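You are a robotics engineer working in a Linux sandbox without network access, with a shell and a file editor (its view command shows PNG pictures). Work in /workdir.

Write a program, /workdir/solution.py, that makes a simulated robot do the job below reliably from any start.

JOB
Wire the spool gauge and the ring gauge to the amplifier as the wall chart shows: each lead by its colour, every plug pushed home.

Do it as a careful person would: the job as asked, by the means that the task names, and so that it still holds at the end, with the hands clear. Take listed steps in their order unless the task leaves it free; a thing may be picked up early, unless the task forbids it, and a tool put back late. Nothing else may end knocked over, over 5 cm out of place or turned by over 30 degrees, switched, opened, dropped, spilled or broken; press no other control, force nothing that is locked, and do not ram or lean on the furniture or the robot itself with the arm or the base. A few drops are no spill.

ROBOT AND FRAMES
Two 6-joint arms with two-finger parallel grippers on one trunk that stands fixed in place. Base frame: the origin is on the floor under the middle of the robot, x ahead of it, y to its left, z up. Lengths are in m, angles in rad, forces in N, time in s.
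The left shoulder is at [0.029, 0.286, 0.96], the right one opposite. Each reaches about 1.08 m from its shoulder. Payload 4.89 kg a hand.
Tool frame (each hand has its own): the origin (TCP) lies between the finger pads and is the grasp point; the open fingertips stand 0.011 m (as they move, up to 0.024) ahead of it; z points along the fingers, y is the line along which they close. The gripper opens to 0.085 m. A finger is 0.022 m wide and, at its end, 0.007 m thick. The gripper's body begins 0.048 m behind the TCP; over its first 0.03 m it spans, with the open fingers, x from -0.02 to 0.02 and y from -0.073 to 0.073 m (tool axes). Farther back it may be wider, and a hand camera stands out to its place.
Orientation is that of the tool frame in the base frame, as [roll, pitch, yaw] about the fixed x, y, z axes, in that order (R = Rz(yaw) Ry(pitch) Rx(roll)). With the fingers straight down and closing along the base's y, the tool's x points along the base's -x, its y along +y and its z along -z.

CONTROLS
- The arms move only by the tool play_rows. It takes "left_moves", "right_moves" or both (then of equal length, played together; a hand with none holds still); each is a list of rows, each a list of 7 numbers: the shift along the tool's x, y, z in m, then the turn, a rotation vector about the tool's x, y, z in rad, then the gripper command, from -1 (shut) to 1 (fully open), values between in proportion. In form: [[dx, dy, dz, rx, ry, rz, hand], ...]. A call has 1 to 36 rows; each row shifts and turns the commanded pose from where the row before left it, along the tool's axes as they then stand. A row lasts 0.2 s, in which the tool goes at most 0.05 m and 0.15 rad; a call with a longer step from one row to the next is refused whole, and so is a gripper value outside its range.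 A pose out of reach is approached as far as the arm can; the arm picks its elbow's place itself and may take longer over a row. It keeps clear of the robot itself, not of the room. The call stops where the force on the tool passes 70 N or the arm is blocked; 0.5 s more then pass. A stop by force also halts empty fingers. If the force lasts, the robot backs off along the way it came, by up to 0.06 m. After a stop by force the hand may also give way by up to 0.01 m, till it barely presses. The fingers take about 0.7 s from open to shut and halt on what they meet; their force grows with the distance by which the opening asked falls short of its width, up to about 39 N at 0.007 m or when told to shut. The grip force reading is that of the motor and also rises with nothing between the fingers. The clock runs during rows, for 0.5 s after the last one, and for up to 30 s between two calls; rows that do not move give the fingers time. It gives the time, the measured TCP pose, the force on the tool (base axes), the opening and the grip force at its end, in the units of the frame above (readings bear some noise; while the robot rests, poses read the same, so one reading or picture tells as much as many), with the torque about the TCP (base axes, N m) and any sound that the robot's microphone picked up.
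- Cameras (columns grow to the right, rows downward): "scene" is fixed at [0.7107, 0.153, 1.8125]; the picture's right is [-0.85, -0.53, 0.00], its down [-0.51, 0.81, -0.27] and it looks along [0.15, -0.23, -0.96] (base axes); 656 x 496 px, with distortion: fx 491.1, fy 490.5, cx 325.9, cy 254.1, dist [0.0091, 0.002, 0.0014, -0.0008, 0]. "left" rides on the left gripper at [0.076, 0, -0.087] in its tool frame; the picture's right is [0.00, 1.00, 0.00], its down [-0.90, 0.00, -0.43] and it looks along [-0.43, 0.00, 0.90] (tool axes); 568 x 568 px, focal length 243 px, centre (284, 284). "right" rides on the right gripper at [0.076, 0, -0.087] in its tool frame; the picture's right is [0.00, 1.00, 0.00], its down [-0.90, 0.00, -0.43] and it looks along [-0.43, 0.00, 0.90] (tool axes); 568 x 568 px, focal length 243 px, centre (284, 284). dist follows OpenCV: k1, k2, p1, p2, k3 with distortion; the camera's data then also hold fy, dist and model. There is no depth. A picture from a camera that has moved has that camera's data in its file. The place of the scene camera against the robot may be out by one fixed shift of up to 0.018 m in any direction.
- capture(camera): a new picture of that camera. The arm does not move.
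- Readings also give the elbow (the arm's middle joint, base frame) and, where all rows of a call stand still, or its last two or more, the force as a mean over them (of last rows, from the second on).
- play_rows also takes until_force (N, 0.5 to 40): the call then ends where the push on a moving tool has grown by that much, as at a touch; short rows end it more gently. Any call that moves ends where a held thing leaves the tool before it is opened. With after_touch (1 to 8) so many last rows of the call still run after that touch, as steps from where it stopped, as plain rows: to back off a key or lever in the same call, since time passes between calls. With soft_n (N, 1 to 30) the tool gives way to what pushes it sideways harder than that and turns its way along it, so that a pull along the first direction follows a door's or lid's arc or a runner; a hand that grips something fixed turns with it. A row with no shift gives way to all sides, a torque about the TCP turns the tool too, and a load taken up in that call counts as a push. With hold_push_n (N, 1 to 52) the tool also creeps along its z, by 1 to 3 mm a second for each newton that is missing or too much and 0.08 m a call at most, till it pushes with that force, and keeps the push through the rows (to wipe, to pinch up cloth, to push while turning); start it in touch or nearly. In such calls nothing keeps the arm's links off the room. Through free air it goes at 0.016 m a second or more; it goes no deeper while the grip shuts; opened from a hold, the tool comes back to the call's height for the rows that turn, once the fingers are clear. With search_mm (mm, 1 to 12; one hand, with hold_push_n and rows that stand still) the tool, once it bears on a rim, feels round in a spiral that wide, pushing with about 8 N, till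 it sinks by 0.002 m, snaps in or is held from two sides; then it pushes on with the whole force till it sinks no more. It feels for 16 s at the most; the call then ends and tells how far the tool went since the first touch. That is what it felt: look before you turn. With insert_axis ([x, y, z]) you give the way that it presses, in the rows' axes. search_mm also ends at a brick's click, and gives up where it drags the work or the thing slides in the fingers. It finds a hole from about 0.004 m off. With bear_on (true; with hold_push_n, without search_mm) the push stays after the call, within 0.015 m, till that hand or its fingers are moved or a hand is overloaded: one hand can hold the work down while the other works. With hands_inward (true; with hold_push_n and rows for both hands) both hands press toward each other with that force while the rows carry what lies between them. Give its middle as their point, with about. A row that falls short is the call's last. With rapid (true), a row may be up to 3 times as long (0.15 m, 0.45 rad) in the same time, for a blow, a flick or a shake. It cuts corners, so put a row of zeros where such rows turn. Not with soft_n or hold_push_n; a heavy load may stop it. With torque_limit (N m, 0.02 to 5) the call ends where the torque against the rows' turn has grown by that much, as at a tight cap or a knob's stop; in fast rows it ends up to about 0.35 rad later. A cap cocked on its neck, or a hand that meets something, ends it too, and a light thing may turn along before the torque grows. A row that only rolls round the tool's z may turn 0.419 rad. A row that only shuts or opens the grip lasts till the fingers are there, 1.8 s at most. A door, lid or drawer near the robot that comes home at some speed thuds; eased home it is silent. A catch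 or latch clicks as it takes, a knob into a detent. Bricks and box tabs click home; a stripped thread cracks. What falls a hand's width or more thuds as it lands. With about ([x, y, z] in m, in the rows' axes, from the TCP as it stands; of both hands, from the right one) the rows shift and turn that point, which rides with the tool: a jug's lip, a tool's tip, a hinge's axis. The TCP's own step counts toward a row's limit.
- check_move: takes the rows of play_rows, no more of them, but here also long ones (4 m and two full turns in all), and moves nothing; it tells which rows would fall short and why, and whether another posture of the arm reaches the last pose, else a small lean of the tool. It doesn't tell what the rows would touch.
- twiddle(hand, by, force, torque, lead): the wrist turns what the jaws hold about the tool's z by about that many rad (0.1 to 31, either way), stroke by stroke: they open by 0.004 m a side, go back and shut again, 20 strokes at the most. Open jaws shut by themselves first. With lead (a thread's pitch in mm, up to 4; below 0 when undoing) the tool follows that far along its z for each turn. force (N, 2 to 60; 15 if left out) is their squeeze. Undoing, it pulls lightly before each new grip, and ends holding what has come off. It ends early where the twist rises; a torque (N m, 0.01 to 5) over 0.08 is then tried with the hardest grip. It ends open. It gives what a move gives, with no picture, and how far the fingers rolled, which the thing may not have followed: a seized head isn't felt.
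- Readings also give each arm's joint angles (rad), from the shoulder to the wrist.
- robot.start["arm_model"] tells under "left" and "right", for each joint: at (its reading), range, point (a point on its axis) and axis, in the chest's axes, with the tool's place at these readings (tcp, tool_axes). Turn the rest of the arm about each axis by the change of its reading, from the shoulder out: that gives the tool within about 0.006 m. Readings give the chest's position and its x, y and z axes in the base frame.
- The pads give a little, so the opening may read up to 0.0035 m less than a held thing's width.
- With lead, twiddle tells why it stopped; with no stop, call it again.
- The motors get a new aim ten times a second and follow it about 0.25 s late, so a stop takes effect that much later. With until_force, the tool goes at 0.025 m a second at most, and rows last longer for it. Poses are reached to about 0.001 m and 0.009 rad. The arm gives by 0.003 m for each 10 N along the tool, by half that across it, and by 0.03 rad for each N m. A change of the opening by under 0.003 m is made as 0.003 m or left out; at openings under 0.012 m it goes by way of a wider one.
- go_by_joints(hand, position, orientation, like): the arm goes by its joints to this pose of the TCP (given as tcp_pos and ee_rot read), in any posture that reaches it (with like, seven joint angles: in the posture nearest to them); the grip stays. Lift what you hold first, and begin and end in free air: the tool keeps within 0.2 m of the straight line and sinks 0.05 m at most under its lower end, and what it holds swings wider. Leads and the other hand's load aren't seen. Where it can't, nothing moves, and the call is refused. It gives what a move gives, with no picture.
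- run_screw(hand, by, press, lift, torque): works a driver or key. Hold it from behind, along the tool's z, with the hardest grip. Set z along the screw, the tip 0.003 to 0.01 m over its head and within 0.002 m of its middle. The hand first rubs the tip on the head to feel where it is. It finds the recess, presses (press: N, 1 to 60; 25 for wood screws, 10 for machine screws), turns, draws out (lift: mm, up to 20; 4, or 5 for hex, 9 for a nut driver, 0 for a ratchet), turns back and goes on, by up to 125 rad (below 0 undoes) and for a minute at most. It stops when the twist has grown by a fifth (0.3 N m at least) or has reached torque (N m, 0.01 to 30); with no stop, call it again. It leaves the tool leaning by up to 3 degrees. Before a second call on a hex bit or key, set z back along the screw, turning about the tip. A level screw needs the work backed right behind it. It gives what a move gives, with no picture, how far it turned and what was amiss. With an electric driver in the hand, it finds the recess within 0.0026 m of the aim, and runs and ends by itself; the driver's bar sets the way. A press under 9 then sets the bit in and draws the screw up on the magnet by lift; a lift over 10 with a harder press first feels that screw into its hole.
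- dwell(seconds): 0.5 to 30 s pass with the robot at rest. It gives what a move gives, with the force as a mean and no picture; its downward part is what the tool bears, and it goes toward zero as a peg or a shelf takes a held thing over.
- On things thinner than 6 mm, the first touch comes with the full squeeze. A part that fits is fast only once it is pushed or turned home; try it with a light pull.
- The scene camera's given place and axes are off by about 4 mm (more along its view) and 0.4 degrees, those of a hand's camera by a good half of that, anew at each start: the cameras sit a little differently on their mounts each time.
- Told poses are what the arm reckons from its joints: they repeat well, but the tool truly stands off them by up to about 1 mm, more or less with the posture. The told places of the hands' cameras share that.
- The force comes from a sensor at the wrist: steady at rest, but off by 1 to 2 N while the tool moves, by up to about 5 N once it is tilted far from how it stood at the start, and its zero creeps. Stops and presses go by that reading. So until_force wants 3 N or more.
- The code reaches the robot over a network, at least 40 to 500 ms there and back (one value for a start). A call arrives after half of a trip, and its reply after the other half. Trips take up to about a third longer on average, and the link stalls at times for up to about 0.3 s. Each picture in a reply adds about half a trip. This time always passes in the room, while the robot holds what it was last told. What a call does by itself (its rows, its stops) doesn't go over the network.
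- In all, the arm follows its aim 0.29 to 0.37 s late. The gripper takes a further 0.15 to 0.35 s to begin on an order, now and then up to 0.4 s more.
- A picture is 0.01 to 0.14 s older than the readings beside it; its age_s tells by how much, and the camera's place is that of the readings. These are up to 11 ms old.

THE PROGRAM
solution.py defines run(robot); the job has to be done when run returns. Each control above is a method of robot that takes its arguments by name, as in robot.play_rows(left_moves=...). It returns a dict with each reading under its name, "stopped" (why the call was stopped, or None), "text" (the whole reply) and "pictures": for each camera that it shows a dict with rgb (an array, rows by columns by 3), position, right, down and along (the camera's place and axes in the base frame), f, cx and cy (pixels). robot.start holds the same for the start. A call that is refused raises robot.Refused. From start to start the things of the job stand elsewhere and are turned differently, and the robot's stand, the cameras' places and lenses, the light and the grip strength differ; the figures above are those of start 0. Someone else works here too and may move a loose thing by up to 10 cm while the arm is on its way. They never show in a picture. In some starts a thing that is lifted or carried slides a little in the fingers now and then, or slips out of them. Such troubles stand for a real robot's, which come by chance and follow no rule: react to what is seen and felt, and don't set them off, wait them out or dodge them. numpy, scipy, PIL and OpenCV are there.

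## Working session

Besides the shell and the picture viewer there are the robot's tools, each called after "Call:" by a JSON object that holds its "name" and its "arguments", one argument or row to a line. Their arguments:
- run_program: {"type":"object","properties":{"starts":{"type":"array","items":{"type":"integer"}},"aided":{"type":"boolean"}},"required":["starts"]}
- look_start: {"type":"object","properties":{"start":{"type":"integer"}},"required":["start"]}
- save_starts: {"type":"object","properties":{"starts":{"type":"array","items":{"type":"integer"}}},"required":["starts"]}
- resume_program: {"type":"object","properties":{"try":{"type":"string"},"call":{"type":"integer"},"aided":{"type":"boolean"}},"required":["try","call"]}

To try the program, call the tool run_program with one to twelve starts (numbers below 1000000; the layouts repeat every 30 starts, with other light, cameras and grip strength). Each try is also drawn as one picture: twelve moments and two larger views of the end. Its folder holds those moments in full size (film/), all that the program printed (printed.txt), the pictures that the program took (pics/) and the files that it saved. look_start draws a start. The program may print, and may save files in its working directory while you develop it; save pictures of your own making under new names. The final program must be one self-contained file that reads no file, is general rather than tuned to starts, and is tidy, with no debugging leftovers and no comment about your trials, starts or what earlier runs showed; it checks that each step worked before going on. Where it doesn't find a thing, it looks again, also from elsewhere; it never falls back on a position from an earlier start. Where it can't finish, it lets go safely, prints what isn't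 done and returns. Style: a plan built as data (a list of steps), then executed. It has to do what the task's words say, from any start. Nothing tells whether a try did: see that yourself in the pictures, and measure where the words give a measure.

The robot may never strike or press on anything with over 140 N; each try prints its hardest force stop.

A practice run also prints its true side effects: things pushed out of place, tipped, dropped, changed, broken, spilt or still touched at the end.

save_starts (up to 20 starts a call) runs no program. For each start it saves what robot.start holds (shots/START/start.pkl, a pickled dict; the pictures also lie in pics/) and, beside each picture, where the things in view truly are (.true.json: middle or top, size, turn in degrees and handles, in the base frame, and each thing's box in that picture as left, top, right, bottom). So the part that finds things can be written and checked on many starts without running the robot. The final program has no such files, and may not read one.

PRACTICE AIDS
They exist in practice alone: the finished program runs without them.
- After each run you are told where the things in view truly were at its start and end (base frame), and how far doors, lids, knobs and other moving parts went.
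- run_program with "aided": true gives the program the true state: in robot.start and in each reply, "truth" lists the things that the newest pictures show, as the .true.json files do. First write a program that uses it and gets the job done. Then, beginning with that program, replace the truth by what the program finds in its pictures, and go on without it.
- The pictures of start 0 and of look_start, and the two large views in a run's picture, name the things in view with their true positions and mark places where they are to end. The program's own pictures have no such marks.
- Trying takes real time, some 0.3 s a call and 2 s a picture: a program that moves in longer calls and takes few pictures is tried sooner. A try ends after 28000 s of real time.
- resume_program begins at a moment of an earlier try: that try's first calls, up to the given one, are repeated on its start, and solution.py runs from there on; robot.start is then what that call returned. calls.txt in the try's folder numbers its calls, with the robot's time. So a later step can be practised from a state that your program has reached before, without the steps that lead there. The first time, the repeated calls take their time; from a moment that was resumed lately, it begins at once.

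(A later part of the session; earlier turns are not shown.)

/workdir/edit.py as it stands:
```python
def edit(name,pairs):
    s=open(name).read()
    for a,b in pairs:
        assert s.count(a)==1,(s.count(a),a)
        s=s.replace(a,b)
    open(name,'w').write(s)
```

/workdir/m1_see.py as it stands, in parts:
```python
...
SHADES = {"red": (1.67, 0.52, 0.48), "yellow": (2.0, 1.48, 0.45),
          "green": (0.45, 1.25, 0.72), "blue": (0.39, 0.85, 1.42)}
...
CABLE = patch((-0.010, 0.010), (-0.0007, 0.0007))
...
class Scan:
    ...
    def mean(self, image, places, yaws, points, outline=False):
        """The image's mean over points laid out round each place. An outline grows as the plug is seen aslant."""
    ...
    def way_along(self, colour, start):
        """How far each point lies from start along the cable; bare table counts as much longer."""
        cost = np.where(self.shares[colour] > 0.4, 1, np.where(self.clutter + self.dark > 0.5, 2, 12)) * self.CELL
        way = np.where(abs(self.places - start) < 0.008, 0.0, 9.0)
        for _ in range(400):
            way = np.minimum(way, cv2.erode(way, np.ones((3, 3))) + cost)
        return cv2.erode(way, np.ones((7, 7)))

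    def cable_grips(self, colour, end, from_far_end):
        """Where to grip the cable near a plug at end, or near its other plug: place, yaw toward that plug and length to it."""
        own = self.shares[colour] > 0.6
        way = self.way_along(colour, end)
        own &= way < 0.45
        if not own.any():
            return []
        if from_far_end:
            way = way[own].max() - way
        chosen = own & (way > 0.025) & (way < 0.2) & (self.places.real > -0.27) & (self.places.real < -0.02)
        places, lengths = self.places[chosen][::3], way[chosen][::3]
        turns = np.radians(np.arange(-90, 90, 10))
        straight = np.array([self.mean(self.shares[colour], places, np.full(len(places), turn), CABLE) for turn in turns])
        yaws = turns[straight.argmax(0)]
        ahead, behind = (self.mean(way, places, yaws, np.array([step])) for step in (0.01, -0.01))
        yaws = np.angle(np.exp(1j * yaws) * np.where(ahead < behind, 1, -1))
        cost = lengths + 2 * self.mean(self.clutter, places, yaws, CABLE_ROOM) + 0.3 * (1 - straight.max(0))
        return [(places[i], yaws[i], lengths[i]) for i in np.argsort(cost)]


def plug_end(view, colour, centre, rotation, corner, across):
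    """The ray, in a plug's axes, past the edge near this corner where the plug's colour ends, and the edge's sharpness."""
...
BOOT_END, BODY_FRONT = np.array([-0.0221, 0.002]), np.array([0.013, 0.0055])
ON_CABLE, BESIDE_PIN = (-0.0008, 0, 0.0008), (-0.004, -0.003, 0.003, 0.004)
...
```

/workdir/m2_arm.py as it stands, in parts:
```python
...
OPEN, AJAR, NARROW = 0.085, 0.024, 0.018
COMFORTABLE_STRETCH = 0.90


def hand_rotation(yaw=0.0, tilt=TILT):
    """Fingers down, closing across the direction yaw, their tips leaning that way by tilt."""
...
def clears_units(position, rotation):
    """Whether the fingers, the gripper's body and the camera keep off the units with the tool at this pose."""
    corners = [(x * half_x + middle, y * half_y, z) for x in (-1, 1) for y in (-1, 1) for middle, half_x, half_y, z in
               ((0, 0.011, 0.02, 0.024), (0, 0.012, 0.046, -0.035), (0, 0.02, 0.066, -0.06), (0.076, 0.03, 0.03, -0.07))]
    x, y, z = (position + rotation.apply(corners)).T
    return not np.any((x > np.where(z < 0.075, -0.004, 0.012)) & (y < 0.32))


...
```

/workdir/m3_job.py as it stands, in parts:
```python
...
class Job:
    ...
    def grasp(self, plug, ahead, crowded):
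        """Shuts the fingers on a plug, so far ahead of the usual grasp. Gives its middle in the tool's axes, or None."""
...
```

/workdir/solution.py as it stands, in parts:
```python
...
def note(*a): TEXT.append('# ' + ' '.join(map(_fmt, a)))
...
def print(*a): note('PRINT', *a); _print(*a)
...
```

```bash
cd /workdir && cat m3_job.py
```

```text
# ---------------------------------------------------------------- the job

CHART = {"red": ("A", "2"), "yellow": ("B", "3"), "blue": ("C", "1"), "green": ("5", "D"), "white": ("4", "E")}

# A step takes a lead's loose plugs, named from left to right, to sockets or to places on the table. The long leads are
# laid aside till the short ones are in, so that no loose plug gets under a wired lead.
PLAN = [
    ("yellow", [-0.15 + 0.41j, -0.13 + 0.355j]),
    ("red", ["A", -0.06 + 0.22j]),
    ("blue", ["C", "1"]),
    ("white", [-0.06 + 0.025j, -0.06 - 0.03j]),
    ("green", ["5", "D"]),
    ("white", ["4", -0.06 - 0.133j]),
    ("white", ["E"]),
    ("red", ["2"]),
    ("yellow", ["B", "3"]),
]

SURVEY_POSES = [(0.68, 0.08, 0.92), (0.70, -0.02, 0.92), (0.66, 0.2, 0.95)]
CALIBRATION_POSES = [(-0.10, 0.13, 0.125, 0, 0), (-0.06, 0.05, 0.095, 40, 15), (-0.06, 0.13, 0.095, -40, 15),
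                     (-0.06, 0.13, 0.095, 0, 45), (-0.05, 0.2, 0.075, 0, 20), (-0.05, 0.05, 0.075, 0, 20)]
SOCKET_LOOKS = [(-0.027, 0, 0.061), (-0.027, 0.03, 0.1)]
SWEEP = (0.22, 0.02, -0.16, 0.38)
GRASP_BEHIND, GRASP_HEIGHT, CARRY_HEIGHT, LOOK_HEIGHT = 0.009, 0.0275, 0.085, 0.19
CABLE_WIDTH, BOOT_WIDTH = 0.004, 0.008
HOME_TOLERANCE = 0.0016
ROUNDS, ATTEMPTS_PER_PLUG = 4, 7


class Trouble(Exception):
    """Something did not work as intended."""


def grasp_pose(place, yaw):
    return point(place - GRASP_BEHIND * np.exp(1j * yaw), GRASP_HEIGHT), hand_rotation(yaw)


def grasp_yaw(place, yaw):
    """The hand's yaw for a grasp at a place, turned a little toward ahead if the units are in the way; None if none fits."""
    for give in np.radians([0, 9, 18]):
        eased = yaw - np.clip(yaw, -give, give)
        if abs(eased) < np.radians(125) and clears_units(*grasp_pose(place, eased)):
            return eased
    return None


def target_place(target):
    return 1j * SOCKETS[target] - HOME_DEPTH if target in SOCKETS else target


class Job:
    def __init__(self, robot):
        self.arms = [Arm(robot, side) for side in ("left", "right")]
        self.gaps = {}  # for each socket that holds its plug: how far the plug stands out from home
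        self.loose = {}  # for each lead: where its loose plugs were last seen or laid
        self.bad_grips = []  # places where a grip on a cable did not serve

    # ---- choosing an arm and looking

    def withdraw(self):
        self.arm.rise(LOOK_HEIGHT)
        self.arm.stand_by()

    def use(self, arm):
        if arm is not self.arm:
            self.withdraw()
            self.arm = arm

    def use_arm_for(self, *places):
        """Changes arms if the other one reaches the places with more ease, and tells whether they are in easy reach."""
        def stretch(arm):
            return max(arm.stretch(*grasp_pose(place, 0)) for place in places)

        best = min(self.arms, key=stretch)
        if stretch(self.arm) > min(stretch(best) + 0.04, max(stretch(best), COMFORTABLE_STRETCH)):
            self.use(best)
        return stretch(self.arm) <= COMFORTABLE_STRETCH

    def find_bench(self):
        self.arms[1].stand_by()
        for position in SURVEY_POSES:
            self.arm.move(np.array(position), hand_rotation(tilt=np.radians(35)), rest=1)
            score, socket = find_socket_row(self.arm.look())
            if score > 0.55:
                break
        else:
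            raise Trouble("the sockets were not found")
        for arm in reversed(self.arms):
            self.use(arm)
            arm.shift_frame(socket - SOCKET_HEIGHT * UP)
            self.calibrate()

    def calibrate(self):
        """Sets the arm's bench frame, its camera's mount and the mat's colour from several looks at the sockets."""
        arm, views = self.arm, []
        for x, y, z, yaw, tilt in CALIBRATION_POSES:
            rotation = hand_rotation(np.radians(yaw * arm.sign), np.radians(tilt))
            arm.move(np.array([x, y * arm.sign, z]), rotation, AJAR, rest=1)
            views.append(arm.look())
        mat = grid(np.zeros(3), np.arange(-0.24, -0.08, 0.003), AHEAD, np.arange(-0.24, 0.3, 0.003), LEFT)
        arm.mat_colour = np.median(views[0].sample(mat)[views[0].sees(mat)], 0)
        fit = fit_bench(views)
        if fit is None:
            raise Trouble("the sockets were not seen clearly")
        origin, yaw, arm.mount = fit
        arm.shift_frame(origin, yaw)

    def overview(self, y):
        """A scan of the table from above, from as near to y as the arm comes."""
        self.use_arm_for(-0.05 + 1j * y)
        position, rotation = np.array([-0.09, y, LOOK_HEIGHT]), hand_rotation(tilt=0)
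        for _ in range(20):
            if self.arm.stretch(position, rotation) > COMFORTABLE_STRETCH:
                position += 0.01 * self.arm.sign * LEFT
        self.arm.move(position, rotation, OPEN, rest=1)
        scan = Scan(self.arm.look(), -0.14 + 1j * y, 0.19)
        for colour in set(CHART) - set(self.loose):
            plugs = scan.plugs(colour)[:2]
            if len(plugs) == 2:
                self.loose[colour] = [plug.place for plug in plugs]
        return scan

    def find_plugs(self, colour, count, laid):
        """A scan and so many loose plugs of a lead from left to right, leaving out those that were just laid down."""
        def is_sought(place):
            return all(abs(place - other) > 0.025 for other in laid)

        known = [place.imag for place in self.loose.get(colour, []) if is_sought(place)]
        wishes = [np.mean(known) + aside for aside in (0, 0.09, -0.09) if known]
        for y in [*wishes, *SWEEP]:
            for _ in range(2):
                scan = self.overview(np.clip(y, -0.24, 0.42))
                plugs = [plug for plug in scan.plugs(colour) if is_sought(plug.place)][:count]
                middle = np.mean([plug.place.imag for plug in plugs] or [y])
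                if abs(middle - y) < 0.09:
                    break
                y = middle
            if plugs:
                self.loose[colour] = [plug.place for plug in plugs] + laid
            if len(plugs) == count:
                return scan, sorted(plugs, key=lambda plug: -plug.place.imag)
        return None, []

    def gap_at(self, colour, socket):
        """How far a socket's plug stands out from home, seen from close by; None if it is not in the socket."""
        for offset in SOCKET_LOOKS:
            self.arm.move(socket_point(socket) + offset, hand_rotation(), AJAR, rest=1)
            gap = socket_gap(self.arm.look(), colour, socket)
            note("GAP", socket, gap)
            if gap is not None:
                break
        return gap

    # ---- handling

    def holds(self, width):
        return abs(self.arm.opening - width) < 0.002

    def lower(self, position, rotation=None):
        """Comes down to a pose gently, or to just above whatever is met first."""
        arm = self.arm
        if arm.aim[2] < position[2] + 0.016 or arm.move(position + 0.014 * UP, rotation, until_force=5):
            if arm.move(position, rotation, step=0.002, until_force=4):
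                return
        arm.move(arm.position + 0.001 * UP)

    def let_go(self):
        self.arm.set_opening(AJAR)
        self.arm.rise(CARRY_HEIGHT)

    def break_off(self):
        """Lets go of whatever the fingers may hold, close over the table."""
        if 0.002 < self.arm.opening < 0.02:
            self.lower(np.append(self.arm.aim[:2], GRASP_HEIGHT + CABLE_WIDTH))
        self.let_go()

    def look_closely(self, colour, plug, seen_twice):
        """Where a plug lies as seen from just above it, and whether the fingers' room beside it is crowded.

        A plug that is propped up on a cable does not show its shape from there; then the overview has to be trusted.
        """
        position, rotation = grasp_pose(plug.place, grasp_yaw(plug.place, plug.yaw))
        self.arm.move(np.append(position[:2], CARRY_HEIGHT), rotation, AJAR, rest=1)
        scan = Scan(self.arm.look(), plug.place, 0.06)
        for seen in scan.plugs(colour):
            if abs(seen.place - plug.place) < 0.016 and np.cos(seen.yaw - plug.yaw) > 0.8:
                note(seen, scan.crowding(seen), 1)
                return (seen if seen.score > plug.score - 0.2 else plug), scan.crowding(seen) > 0.04
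        if seen_twice and plug.score > 0.62:
            note(plug, 1, 0)
            return plug, True
        raise Trouble("the plug is not where it was")

    def grasp(self, plug, ahead, crowded):
        """Shuts the fingers on a plug, so far ahead of the usual grasp. Gives its middle in the tool's axes, or None."""
        arm, place = self.arm, plug.place + ahead * np.exp(1j * plug.yaw)
        yaw = grasp_yaw(place, plug.yaw)
        if yaw is None:
            return None
        position, rotation = grasp_pose(place, yaw)
        opening = NARROW if ahead and yaw == plug.yaw else AJAR
        arm.move(np.append(position[:2], CARRY_HEIGHT - 0.015), rotation, opening, until_force=5)
        for clearance in (CABLE_WIDTH,) if crowded else (0, CABLE_WIDTH):
            self.lower(position + clearance * UP)
            if arm.position[2] > GRASP_HEIGHT + 0.007:
                break
            arm.set_opening(0)
            if self.holds(PLUG_WIDTH):
                return arm.rotation.inv().apply(point(plug.place, PLUG_WIDTH / 2) - arm.position) * [1, 0, 1]
            if arm.opening < 0.002:
                raise Trouble("the fingers shut on nothing")
            arm.set_opening(opening)
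        arm.rise(CARRY_HEIGHT - 0.015)
        return None

    def pick(self, colour, plug, seen_twice):
        """Takes a plug off the table. Gives its middle in the tool's axes, and whether the grasp leaves its front free."""
        plug, crowded = self.look_closely(colour, plug, seen_twice)
        for ahead in (0, 0.015):
            held = self.grasp(plug, ahead, crowded and not ahead)
            if held is not None:
                note("NOSE" if ahead else "usual")
                return held, not ahead
        raise Trouble("the fingers have no room at the plug")

    def carry(self, place, width, yaw=0.0, height=CARRY_HEIGHT):
        """Lifts what the hand holds and brings the tool over a place, minding the pull of the lead."""
        arm = self.arm
        for position, rotation in ((np.append(arm.aim[:2], height), None), (point(place, height), hand_rotation(yaw))):
            for force in (6, 8, 10):
                arrived = arm.move(position, rotation, until_force=force)
                if not self.holds(width):
                    raise Trouble("it slipped out of the fingers")
                if arrived:
                    break
            else:
                raise Trouble("the lead is caught")

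    def put_down(self, held, place):
        position = point(place, PLUG_WIDTH / 2 + 0.001) - hand_rotation().apply(held)
        self.carry(complex(*position[:2]), PLUG_WIDTH)
        self.lower(position)
        self.let_go()

    def draw_out(self, colour, scan, end, from_far_end=False):
        """Lifts a plug that the fingers cannot take by its cable, and lays it out in a clear place, pointing ahead."""
        arm = self.arm
        for place, yaw, length in scan.cable_grips(colour, end, from_far_end):
            hand_yaw = yaw if abs(yaw) < np.radians(100) else yaw - np.copysign(np.pi, yaw)
            if clears_units(*grasp_pose(place, hand_yaw)) and all(abs(place - bad) > 0.015 for bad in self.bad_grips):
                break
        else:
            raise Trouble("the cable has no free stretch")
        position, rotation = grasp_pose(place, hand_yaw)
        note("DRAW", place, yaw, length)
        arm.move(np.append(position[:2], CARRY_HEIGHT), rotation, NARROW)
        self.lower(position)
        arm.set_opening(0)
        hanging = min(length, 0.1) + 0.02
        back = arm.aim + point(-0.7 * hanging * np.exp(1j * yaw), 0.005)
        if not (self.holds(CABLE_WIDTH) and arm.move(back, until_force=4)):
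            self.bad_grips.append(place)
            raise Trouble("the cable could not be drawn by itself")
        goal = scan.free_place(place, 0.08, Plug(place, yaw, 0))
        turned = 0 if hand_yaw == yaw else -np.copysign(np.radians(100), yaw)
        self.carry(goal - 0.4 * hanging, CABLE_WIDTH, turned, GRASP_HEIGHT + hanging)
        arm.move(point(max(goal.real - hanging, -0.27) + 1j * goal.imag, GRASP_HEIGHT + 0.008), until_force=5)
        self.let_go()
        self.loose[colour] = [goal]

    def uncover(self, colour, laid):
        """Draws out the hidden end of a lead, which is found by following the cable from the other end."""
        ends = [target_place(socket) for socket in CHART[colour] if socket in self.gaps] + laid
        scan = self.overview(np.mean([place.imag for place in ends + self.loose.get(colour, [])] or [0]))
        ends += [plug.place for plug in scan.plugs(colour)]
        if not ends:
            raise Trouble("its plugs were not found")
        self.draw_out(colour, scan, ends[0], from_far_end=True)

    # ---- plugging in

    def push(self, touching):
        """Pushes the held plug along the socket's axis, twice if it goes in. Gives the depth and whether it snapped."""
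        arm, snapped = self.arm, False
        for _ in range(2):
            arm.move(touching + 0.028 * AHEAD, step=0.0015, loaded=True, until_force=28)
            depth, snapped = arm.position[0] - touching[0], snapped or "snap" in arm.reading["text"]
            if depth < 0.004 or not self.holds(PLUG_WIDTH):
                break
        return depth, snapped

    def insert(self, colour, held, socket):
        """Plugs the held plug in, by where the camera sees it in the fingers, and lets go. Tells whether it snapped."""
        arm, tip = self.arm, socket_point(socket) - PLUG_TO_PIN_TIP * AHEAD
        waiting = tip - 0.014 * AHEAD - hand_rotation().apply(held)
        self.carry(complex(*waiting[:2]) - 0.006, PLUG_WIDTH)
        for offset in (0, 0, 0.002, -0.002):
            arm.move(waiting, hand_rotation(), step=0.01, rest=1, until_force=20)
            if not self.holds(PLUG_WIDTH):
                raise Trouble("it slipped out of the fingers")
            level = arm.rotation * hand_rotation().inv()
            error = held_plug_error(arm.look(), colour, arm.position + arm.rotation.apply(held), level)
            note("ERR", error if error is None else [error[0] * 1000, np.degrees(error[1])])
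            if error is None or not -20 < np.degrees(error[1]) < 10:
                break
            rise, pitch = (value if abs(value) > noise else 0 for value, noise in zip(error, (0.001, np.radians(2))))
            rotation = hand_rotation(tilt=TILT - pitch)
            touching = tip + (offset - rise) * UP - rotation.apply(held)
            arm.move(touching - 0.004 * AHEAD, rotation)
            depth, snapped = self.push(touching)
            note("depth", depth, snapped)
            if depth > 0.004 or not self.holds(PLUG_WIDTH):
                arm.move(arm.position, loaded=True)
                arm.set_opening(AJAR)
                return snapped
            held = held - hand_rotation().inv().apply(depth * AHEAD)
        arm.move(waiting - 0.01 * AHEAD, hand_rotation())
        self.put_down(held, -0.08 + 1j * SOCKETS[socket])
        raise Trouble("the pin did not go in")

    def press_home(self, socket, gap):
        """Pushes on the back of a plug that stands out of its socket, with the fingers on both sides of its boot."""
        arm = self.arm
        behind = socket_point(socket) + [-0.042 - gap, 0, 0.016]
        arm.move(behind + 0.04 * UP, hand_rotation(tilt=0))
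        self.lower(behind)
        arm.set_opening(BOOT_WIDTH)
        arm.move(arm.aim + (gap + 0.02) * AHEAD, step=0.0015, loaded=True, until_force=40)
        arm.move(arm.position - 0.002 * AHEAD, loaded=True)
        self.let_go()

    def check(self, colour, socket, snapped=True):
        """Tells whether a socket holds its plug, and presses the plug home if it stands out or has not snapped in."""
        gap = self.gap_at(colour, socket)
        for sure in (snapped, True):
            if gap is not None and (gap > HOME_TOLERANCE or not sure):
                self.press_home(socket, gap)
                gap = self.gap_at(colour, socket)
        if gap is None:
            self.gaps.pop(socket, None)
            self.loose[colour] = [target_place(socket)]
        else:
            self.gaps[socket] = gap
        return gap is not None

    # ---- the steps

    def bring(self, colour, scan, plug, target, seen_twice):
        """Takes one plug toward its target. Gives the places where it was laid down: none if it went into a socket."""
        if not self.use_arm_for(plug.place, target_place(target)):
            self.use_arm_for(plug.place)
        held, front_free = self.pick(colour, plug, seen_twice)
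        in_reach = self.arm.stretch(*grasp_pose(target_place(target), 0)) <= COMFORTABLE_STRETCH + 0.01
        if target in SOCKETS and front_free and in_reach:
            snapped = self.insert(colour, held, target)
            if not self.check(colour, target, snapped):
                raise Trouble(f"the plug is not in socket {target}")
            return []
        place = scan.free_place(target_place(target) - 0.07 * (target in SOCKETS), 0.015, plug)
        self.put_down(held, place)
        return [place]

    def carry_out(self, colour, targets):
        """Carries out one step of the plan. Of two plugs, the one that leads the way goes first.

        A free plug is picked up and a covered one is drawn out by its cable; every third attempt takes the other way.
        """
        targets = [target for target in targets if target not in self.gaps]
        laid, attempt = [], 0
        while targets and attempt < ATTEMPTS_PER_PLUG:
            attempt += 1
            try:
                scan, plugs = self.find_plugs(colour, len(targets), laid)
                note("STEP", colour, targets, plugs)
                if not plugs:
                    self.uncover(colour, laid)
                    continue
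                rightward = sum(plug.place.imag - target_place(target).imag for plug, target in zip(plugs, targets)) > 0
                plug, target = (plugs.pop(), targets[-1]) if rightward else (plugs.pop(0), targets[0])
                if scan.is_covered(colour, plug) != (attempt % 3 == 0) or grasp_yaw(plug.place, plug.yaw) is None:
                    self.draw_out(colour, scan, plug.place)
                    continue
                places = self.bring(colour, scan, plug, target, seen_twice=attempt > 1)
                self.loose[colour] = [other.place for other in plugs] + laid + places
                if target in self.gaps or target not in SOCKETS:
                    targets.remove(target)
                    laid, attempt = laid + places, 0
            except Trouble as trouble:
                print(f"{colour} lead: {trouble}")
                self.break_off()

    def inspect(self):
        """Checks every socket from left to right, and gives the steps that are still to be done."""
        colours = {socket: colour for colour, sockets in CHART.items() for socket in sockets}
        for socket in SOCKETS:
            if socket in self.gaps:
                self.use_arm_for(target_place(socket))
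                self.check(colours[socket], socket)
        return [(colour, sockets) for colour, sockets in CHART.items() if not set(sockets) <= set(self.gaps)]


def run(robot):
    job, steps = Job(robot), PLAN
    try:
        job.find_bench()
        for _ in range(ROUNDS):
            for colour, targets in steps:
                job.carry_out(colour, targets)
            steps = job.inspect()
            if not steps:
                break
    except (Trouble, robot.Refused) as trouble:
        print(f"Stopped: {trouble}")
        job.break_off()
    job.withdraw()
    undone = [socket for socket in SOCKETS if job.gaps.get(socket, np.inf) > HOME_TOLERANCE]
    print(f"Not done: no plug is home in socket {', '.join(undone)}." if undone else "All ten plugs are home.")
```

```bash
cd /workdir && ls runs | tail -15 && cat rep.sh && sh rep.sh runs/023_* | cut -c1-260 | head -120
```

```text
020_start65
021_start65
022_start65
023_start102
023_start103
023_start104
023_start107
023_start108
023_start112
023_start91
023_start92
023_start94
023_start95
023_start97
023_start99
for d in "$@"; do echo "== $d: steps $(grep -c '^# STEP' $d/trace.txt) looks $(grep -c ' look ' $d/trace.txt) nosnap $(grep -c '^# depth.*False' $d/trace.txt) press $(grep -c 'press_home.*until' $d/trace.txt) carrystops $(grep -cE ' carry .*stopped' $d/trace.txt) gap $(grep '^# GAP' $d/trace.txt | awk '{print $4}' | sort -g | sed -n '1p;$p' | tr '\n' ' ') rise/pitch $(grep '^# ERR' $d/trace.txt | tr -d '[]' | awk '{a=$3<0?-$3:$3; b=$4<0?-$4:$4; if(a>m)m=a; if(b>n)n=b} END{printf "%.1f %.1f", m,n}') minscore $(grep '^# STEP' $d/trace.txt | grep -oE 'd,0\.[0-9]+' | sort | head -1)"; grep -E "^# (NOSE|DROP|DRAW|PRINT|ERR None|GAP . None)|Error" $d/trace.txt | grep -v "All ten" | cut -c1-100; done
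== runs/023_start102: steps 16 looks 77 nosnap 0 press 0 carrystops 0 gap 0.0002 0.0011  rise/pitch 1.0 8.4 minscore d,0.79
== runs/023_start103: steps 16 looks 77 nosnap 0 press 0 carrystops 0 gap 0.0002 0.0011  rise/pitch 0.7 2.0 minscore d,0.79
== runs/023_start104: steps 16 looks 76 nosnap 0 press 0 carrystops 0 gap -0.0000 0.0013  rise/pitch 1.0 1.5 minscore d,0.76
== runs/023_start107: steps 16 looks 76 nosnap 0 press 0 carrystops 0 gap -0.0002 0.0013  rise/pitch 1.2 0.6 minscore d,0.87
== runs/023_start108: steps 16 looks 76 nosnap 0 press 0 carrystops 0 gap 0.0004 0.0010  rise/pitch 0.6 0.8 minscore d,0.85
== runs/023_start112: steps 16 looks 76 nosnap 0 press 0 carrystops 0 gap 0.0004 0.0013  rise/pitch 1.1 4.1 minscore d,0.78
== runs/023_start91: steps 16 looks 76 nosnap 0 press 0 carrystops 0 gap 0.0002 0.0015  rise/pitch 1.1 3.0 minscore d,0.84
== runs/023_start92: steps 16 looks 76 nosnap 0 press 0 carrystops 0 gap 0.0004 0.0011  rise/pitch 1.1 2.3 minscore d,0.87
== runs/023_start94: steps 16 looks 75 nosnap 0 press 0 carrystops 0 gap 0.0002 0.0010  rise/pitch 1.1 3.1 minscore d,0.86
== runs/023_start95: steps 16 looks 75 nosnap 0 press 0 carrystops 0 gap -0.0000 0.0011  rise/pitch 0.7 6.3 minscore d,0.84
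== runs/023_start97: steps 16 looks 76 nosnap 0 press 0 carrystops 0 gap 0.0002 0.0011  rise/pitch 1.0 1.5 minscore d,0.82
== runs/023_start99: steps 16 looks 76 nosnap 0 press 0 carrystops 0 gap 0.0002 0.0011  rise/pitch 0.7 0.9 minscore d,0.86
```

```bash
cd /workdir && cat dev.py; ls runs/023_*97* | head
```

```text
# ======== development wrapper
import pickle, inspect, traceback, time
np.set_printoptions(precision=4, suppress=True, linewidth=200)
LOG, TEXT = [], []
def _fmt(a):
    if isinstance(a, Plug): return 'P(%.0f,%.0f,%.0fd,%.2f)' % (a.place.real*1000, a.place.imag*1000, np.degrees(a.yaw), a.score)
    if isinstance(a, (list, tuple)): return '[' + ' '.join(map(_fmt, a)) + ']'
    if isinstance(a, (float, np.floating)): return '%.4f' % a
    if isinstance(a, complex): return '(%.0f,%.0f)' % (a.real*1000, a.imag*1000)
    return str(a)
def note(*a): TEXT.append('# ' + ' '.join(map(_fmt, a)))
_print = print
def print(*a): note('PRINT', *a); _print(*a)
def _who():
    return next((f.function for f in inspect.stack(0)[2:] if f.function not in ('play', 'move', 'look', 'scan', 'rise', 'set_opening', '_who')), '')
class _Proxy:
    def __init__(s, robot): s.robot, s.start, s.Refused, s.n, s.last = robot, robot.start, robot.Refused, 0, None
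    def __getattr__(s, name):
        def call(**k):
            s.n += 1; s.last = getattr(s.robot, name)(**k); return s.last
        return call
_play, _look = Arm.play, Arm.look
def play(self, rows, **o):
    ok = _play(self, rows, **o); r = self.reading
    extra = [l for l in r['text'].split('\n') if not l.startswith(('left', 'right', 'chest', 't:', 'stopped'))]
    TEXT.append('%d %s t%.0f %s %s F%s o%.1f %s %s %s' % (self.robot.n, self.side[0], r['t'], _who(), (self.position*1000).round(1), np.round(r[self.side+'_contact_force'], 1), self.opening*1000, ','.join('%s=%s' % (k[:6], v) for k, v in o.items() if k != 'insert_axis'), r['stopped'] or '', ' '.join(extra)))
    return ok
def look(self):
    v = _look(self); r = self.robot.last; tag = _who()
    truth = [dict(t, local=self.turn.inv().apply(np.array(t['centre']) - self.origin)) for t in r.get('truth') or [] if t['name'].endswith('plug')]
    TEXT.append('%d look %d %s' % (self.robot.n, len(LOG), tag))
    p = r['pictures'][self.side]
    LOG.append(dict(tag=tag, side=self.side, n=self.robot.n, png=cv2.imencode('.png', np.ascontiguousarray(p['rgb']))[1].tobytes(), f=p['f'], cx=p['cx'], cy=p['cy'], position=v.told_position, axes=v.told_axes,
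        mount=self.mount.copy(), mat=self.mat_colour.copy(), truth=truth, tcp=self.position, rot=self.rotation.as_matrix(), opening=self.opening, origin=self.origin.copy()))
    return v
Arm.play, Arm.look = play, look
_run = run
def run(robot):
    try: _run(_Proxy(robot))
    except Exception: _print(traceback.format_exc()[-600:]); TEXT.append(traceback.format_exc())
    finally:
        pickle.dump(LOG, open('log.pkl', 'wb')); open('trace.txt', 'w').write('\n'.join(TEXT) + '\n')
calls.txt
film
film.png
log.pkl
pics
printed.txt
solution.py
trace.txt
```

View /workdir/runs/023_start97/film.png

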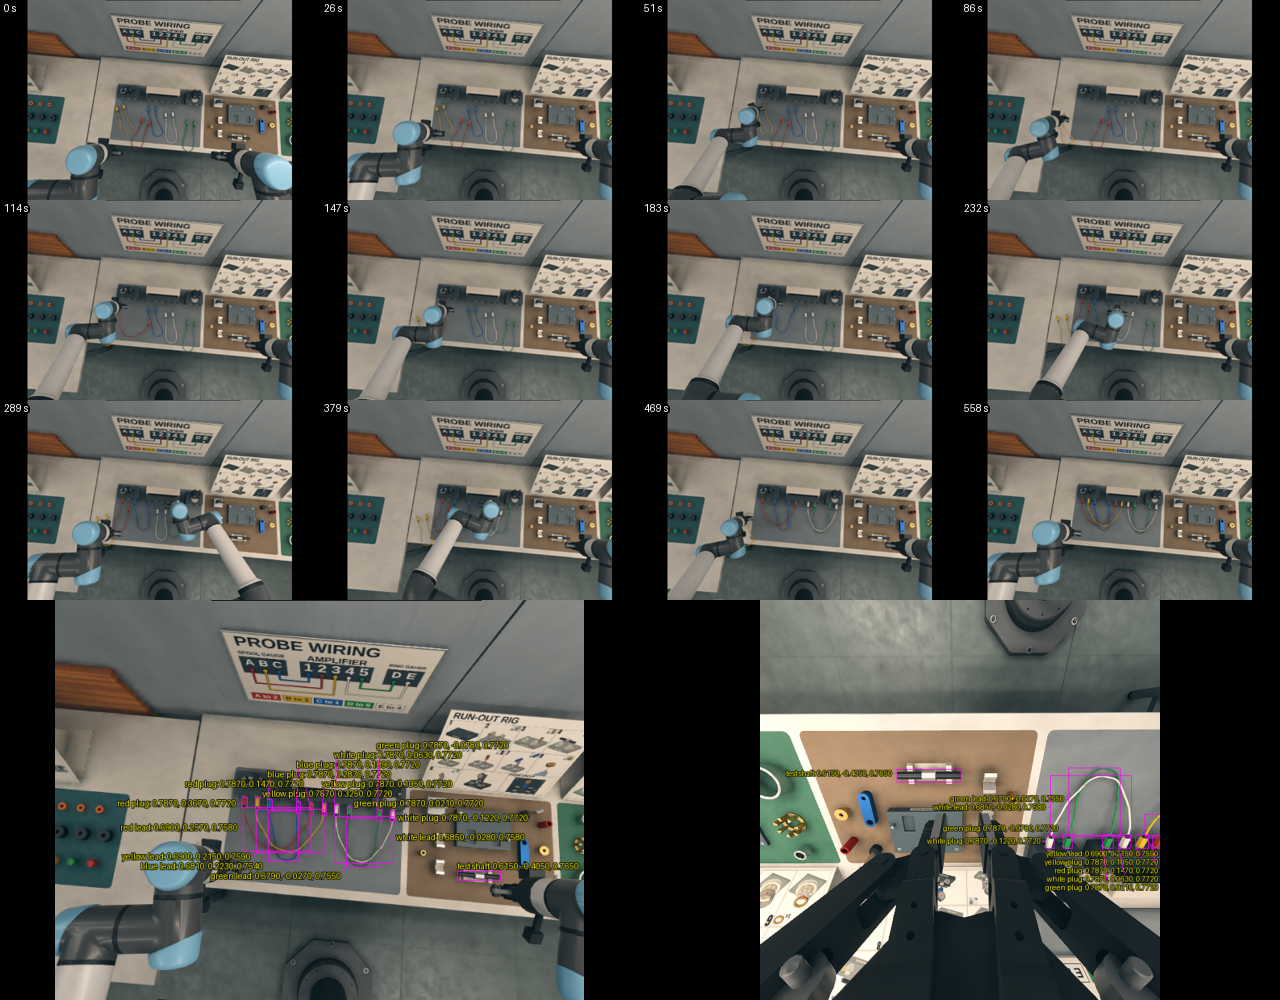

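```bash
cd /workdir && for d in runs/023_*; do echo $d $(grep "STEP yellow" $d/trace.txt | tail -2 | cut -c1-110); tail -1 $d/calls.txt; done
```

```text
runs/023_start102 # STEP yellow [B 3] [P(-150,409,26d,0.92) P(-130,355,12d,0.90)] # STEP yellow [B] [P(-137,255,78d,0.92)]
336 559.7 s play_rows
runs/023_start103 # STEP yellow [B 3] [P(-147,413,30d,0.93) P(-131,354,12d,0.93)] # STEP yellow [B] [P(-142,259,80d,0.93)]
344 613.3 s play_rows
runs/023_start104 # STEP yellow [B 3] [P(-146,412,30d,0.92) P(-129,355,13d,0.92)] # STEP yellow [B] [P(-145,272,75d,0.92)]
338 602.5 s play_rows
runs/023_start107 # STEP yellow [B 3] [P(-151,409,30d,0.93) P(-131,354,15d,0.93)] # STEP yellow [B] [P(-142,269,73d,0.94)]
337 572.4 s play_rows
runs/023_start108 # STEP yellow [B 3] [P(-147,411,29d,0.93) P(-129,355,14d,0.93)] # STEP yellow [B] [P(-141,280,78d,0.94)]
337 603.9 s play_rows
runs/023_start112 # STEP yellow [B 3] [P(-147,411,31d,0.93) P(-129,355,17d,0.92)] # STEP yellow [B] [P(-141,279,78d,0.94)]
338 672.9 s play_rows
runs/023_start91 # STEP yellow [B 3] [P(-149,410,31d,0.92) P(-130,355,14d,0.92)] # STEP yellow [B] [P(-141,279,78d,0.94)]
334 578.8 s play_rows
runs/023_start92 # STEP yellow [B 3] [P(-150,410,30d,0.92) P(-130,355,13d,0.92)] # STEP yellow [B] [P(-141,278,78d,0.93)]
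334 720.0 s play_rows
runs/023_start94 # STEP yellow [B 3] [P(-159,368,67d,0.94) P(-106,307,64d,0.93)] # STEP yellow [B] [P(-140,321,91d,0.93)]
332 674.9 s play_rows
runs/023_start95 # STEP yellow [B 3] [P(-155,389,70d,0.94) P(-110,353,68d,0.93)] # STEP yellow [B] [P(-146,301,91d,0.92)]
337 696.7 s play_rows
runs/023_start97 # STEP yellow [B 3] [P(-147,413,29d,0.88) P(-130,355,14d,0.87)] # STEP yellow [B] [P(-136,257,75d,0.91)]
337 557.7 s play_rows
runs/023_start99 # STEP yellow [B 3] [P(-148,411,30d,0.90) P(-130,355,14d,0.90)] # STEP yellow [B] [P(-140,278,77d,0.92)]
338 670.2 s play_rows
```

```bash
cd /workdir && cat > final.sh <<'EOF'
cat m1_see.py m2_arm.py m3_job.py | grep -v '^\s*note(' > solution.py; python -c "import solution"
EOF
sh final.sh && grep -n "note" solution.py; awk 'length>120{print FILENAME": "FNR": "length}' solution.py; python - <<'EOF'
import ast,re
src=open('/workdir/solution.py').read()
t=ast.parse(src)
names=set()
for n in ast.walk(t):
    if isinstance(n,(ast.FunctionDef,ast.ClassDef)): names.add(n.name)
for n in t.body:
    if isinstance(n,ast.Assign):
        for x in ast.walk(n.targets[0]):
            if isinstance(x,ast.Name): names.add(x.id)
    if isinstance(n,(ast.Import,ast.ImportFrom)):
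        for a in n.names: names.add(a.asname or a.name)
for n in sorted(names):
    if len(re.findall(r'\b'+n+r'\b',src))<2: print('unused',n)
EOF
python -m pyflakes solution.py 2>&1 | head; wc -l solution.py
```

```text
solution.py: 70: 122
solution.py: 249: 127
solution.py: 260: 122
solution.py: 269: 123
solution.py: 275: 124
solution.py: 285: 127
solution.py: 291: 125
solution.py: 321: 121
solution.py: 441: 125
solution.py: 595: 121
solution.py: 617: 123
unused run
python3.13: No module named pyflakes
812 solution.py
```

```bash
cd /workdir && cat edit.py && awk 'length>120{print FNR": "$0}' solution.py
```

```text
def edit(name,pairs):
    s=open(name).read()
    for a,b in pairs:
        assert s.count(a)==1,(s.count(a),a)
        s=s.replace(a,b)
    open(name,'w').write(s)
70:     """How much each point of an upright face looks like a socket's ring, with the points' heights and sideways places."""
249:         """Where to grip the cable near a plug at end, or near its other plug: place, yaw toward that plug and length to it."""
260:         straight = np.array([self.mean(self.shares[colour], places, np.full(len(places), turn), CABLE) for turn in turns])
269:     """The ray, in a plug's axes, past the edge near this corner where the plug's colour ends, and the edge's sharpness."""
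275:     falls = -10 * ndimage.gaussian_filter1d(rgb @ pure / (pure @ SHADES.get(colour, [1.9] * 3)), 4, order=1, mode="nearest")
285:     ends = [plug_end(view, colour, centre, rotation, *feature) for feature in ((BOOT_END, ON_CABLE), (BODY_FRONT, BESIDE_PIN))]
291:         return [np.angle((corner - complex(*eye)) / complex(*(edge - eye))) for corner, (eye, edge, _) in zip(corners, ends)]
321:                ((0, 0.011, 0.02, 0.024), (0, 0.012, 0.046, -0.035), (0, 0.02, 0.066, -0.06), (0.076, 0.03, 0.03, -0.07))]
441:     """The hand's yaw for a grasp at a place, turned a little toward ahead if the units are in the way; None if none fits."""
595:         """Shuts the fingers on a plug, so far ahead of the usual grasp. Gives its middle in the tool's axes, or None."""
617:         """Takes a plug off the table. Gives its middle in the tool's axes, and whether the grasp leaves its front free."""
```

```bash
cd /workdir && cp m1_see.py tmp/m1_023.py && cp m2_arm.py tmp/m2_023.py && cp m3_job.py tmp/m3_023.py && python - <<'EOF'
from edit import edit
edit('m1_see.py',[
('"""How much each point of an upright face looks like a socket\'s ring, with the points\' heights and sideways places."""',
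 '"""How much each point of an upright face looks like a socket\'s ring, with the points\' z and y offsets."""'),
('"""Where to grip the cable near a plug at end, or near its other plug: place, yaw toward that plug and length to it."""',
 '"""Grips on the cable near the plug at end, or near its other plug: place, yaw and length toward that plug."""'),
('''        own = self.shares[colour] > 0.6
        way = self.way_along(colour, end)
        own &= way < 0.45
''','''        share, way = self.shares[colour], self.way_along(colour, end)
        own = (share > 0.6) & (way < 0.45)
'''),
('self.mean(self.shares[colour], places, np.full(len(places), turn), CABLE)','self.mean(share, places, np.full(len(places), turn), CABLE)'),
('"""The ray, in a plug\'s axes, past the edge near this corner where the plug\'s colour ends, and the edge\'s sharpness."""',
 '"""The ray, in a plug\'s axes, past the edge near this corner where its colour ends, and the edge\'s sharpness."""'),
('''    falls = -10 * ndimage.gaussian_filter1d(rgb @ pure / (pure @ SHADES.get(colour, [1.9] * 3)), 4, order=1, mode="nearest")
''','''    share = rgb @ pure / (pure @ SHADES.get(colour, [1.9] * 3))
    falls = -10 * ndimage.gaussian_filter1d(share, 4, order=1, mode="nearest")
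'''),
('''    ends = [plug_end(view, colour, centre, rotation, *feature) for feature in ((BOOT_END, ON_CABLE), (BODY_FRONT, BESIDE_PIN))]
''','''    ends = [plug_end(view, colour, centre, rotation, BOOT_END, ON_CABLE),
            plug_end(view, colour, centre, rotation, BODY_FRONT, BESIDE_PIN)]
'''),
('''        return [np.angle((corner - complex(*eye)) / complex(*(edge - eye))) for corner, (eye, edge, _) in zip(corners, ends)]
''','''        return [np.angle((corner - complex(*eye)) / complex(*(edge - eye)))
                for corner, (eye, edge, _) in zip(corners, ends)]
'''),
])
edit('m2_arm.py',[
('''COMFORTABLE_STRETCH = 0.90
''','''COMFORTABLE_STRETCH = 0.90
# Cuts through the fingers, the gripper's body and the camera, in the tool's axes: middle x, half x, half y, z.
HAND_OUTLINE = [(0, 0.011, 0.02, 0.024), (0, 0.012, 0.046, -0.035), (0, 0.02, 0.066, -0.06), (0.076, 0.03, 0.03, -0.07)]
'''),
('''    corners = [(x * half_x + middle, y * half_y, z) for x in (-1, 1) for y in (-1, 1) for middle, half_x, half_y, z in
               ((0, 0.011, 0.02, 0.024), (0, 0.012, 0.046, -0.035), (0, 0.02, 0.066, -0.06), (0.076, 0.03, 0.03, -0.07))]
''','''    corners = [(middle + x * half_x, y * half_y, z)
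               for middle, half_x, half_y, z in HAND_OUTLINE for x in (-1, 1) for y in (-1, 1)]
'''),
])
edit('m3_job.py',[
('"""The hand\'s yaw for a grasp at a place, turned a little toward ahead if the units are in the way; None if none fits."""',
 '"""The hand\'s yaw for a grasp, turned a little toward ahead if the units are in the way; None if none fits."""'),
('"""Shuts the fingers on a plug, so far ahead of the usual grasp. Gives its middle in the tool\'s axes, or None."""',
 '"""Grips a plug, so far ahead of the usual grasp. Gives its middle in the tool\'s axes, or None."""'),
('"""Takes a plug off the table. Gives its middle in the tool\'s axes, and whether the grasp leaves its front free."""',
 '"""Takes hold of a plug. Gives its middle in the tool\'s axes, and whether the grasp leaves its front free."""'),
])
EOF
sh final.sh; awk 'length>120{print FNR": "$0}' solution.py; grep -n "open(\|pickle\|truth" solution.py
```

```text
(no output)
```

```bash
cd /workdir && sh final.sh && wc -l solution.py && grep -c "HAND_OUTLINE" solution.py && grep -n "note(" solution.py; awk 'length>120{print FNR": "$0}' solution.py; diff <(cat tmp/m1_023.py tmp/m2_023.py tmp/m3_023.py | grep -v '^\s*note(') solution.py
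```

```text
816 solution.py
2
70c70
<     """How much each point of an upright face looks like a socket's ring, with the points' heights and sideways places."""
---
>     """How much each point of an upright face looks like a socket's ring, with the points' z and y offsets."""
249,252c249,251
<         """Where to grip the cable near a plug at end, or near its other plug: place, yaw toward that plug and length to it."""
<         own = self.shares[colour] > 0.6
<         way = self.way_along(colour, end)
<         own &= way < 0.45
---
>         """Grips on the cable near the plug at end, or near its other plug: place, yaw and length toward that plug."""
>         share, way = self.shares[colour], self.way_along(colour, end)
>         own = (share > 0.6) & (way < 0.45)
260c259
<         straight = np.array([self.mean(self.shares[colour], places, np.full(len(places), turn), CABLE) for turn in turns])
---
>         straight = np.array([self.mean(share, places, np.full(len(places), turn), CABLE) for turn in turns])
269c268
<     """The ray, in a plug's axes, past the edge near this corner where the plug's colour ends, and the edge's sharpness."""
---
>     """The ray, in a plug's axes, past the edge near this corner where its colour ends, and the edge's sharpness."""
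275c274,275
<     falls = -10 * ndimage.gaussian_filter1d(rgb @ pure / (pure @ SHADES.get(colour, [1.9] * 3)), 4, order=1, mode="nearest")
---
>     share = rgb @ pure / (pure @ SHADES.get(colour, [1.9] * 3))
>     falls = -10 * ndimage.gaussian_filter1d(share, 4, order=1, mode="nearest")
285c285,286
<     ends = [plug_end(view, colour, centre, rotation, *feature) for feature in ((BOOT_END, ON_CABLE), (BODY_FRONT, BESIDE_PIN))]
---
>     ends = [plug_end(view, colour, centre, rotation, BOOT_END, ON_CABLE),
>             plug_end(view, colour, centre, rotation, BODY_FRONT, BESIDE_PIN)]
291c292,293
<         return [np.angle((corner - complex(*eye)) / complex(*(edge - eye))) for corner, (eye, edge, _) in zip(corners, ends)]
---
>         return [np.angle((corner - complex(*eye)) / complex(*(edge - eye)))
>                 for corner, (eye, edge, _) in zip(corners, ends)]
310a313,314
> # Cuts through the fingers, the gripper's body and the camera, in the tool's axes: middle x, half x, half y, z.
> HAND_OUTLINE = [(0, 0.011, 0.02, 0.024), (0, 0.012, 0.046, -0.035), (0, 0.02, 0.066, -0.06), (0.076, 0.03, 0.03, -0.07)]
320,321c324,325
<     corners = [(x * half_x + middle, y * half_y, z) for x in (-1, 1) for y in (-1, 1) for middle, half_x, half_y, z in
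<                ((0, 0.011, 0.02, 0.024), (0, 0.012, 0.046, -0.035), (0, 0.02, 0.066, -0.06), (0.076, 0.03, 0.03, -0.07))]
---
>     corners = [(middle + x * half_x, y * half_y, z)
>                for middle, half_x, half_y, z in HAND_OUTLINE for x in (-1, 1) for y in (-1, 1)]
441c445
<     """The hand's yaw for a grasp at a place, turned a little toward ahead if the units are in the way; None if none fits."""
---
>     """The hand's yaw for a grasp, turned a little toward ahead if the units are in the way; None if none fits."""
595c599
<         """Shuts the fingers on a plug, so far ahead of the usual grasp. Gives its middle in the tool's axes, or None."""
---
>         """Grips a plug, so far ahead of the usual grasp. Gives its middle in the tool's axes, or None."""
617c621
<         """Takes a plug off the table. Gives its middle in the tool's axes, and whether the grasp leaves its front free."""
---
>         """Takes hold of a plug. Gives its middle in the tool's axes, and whether the grasp leaves its front free."""
```

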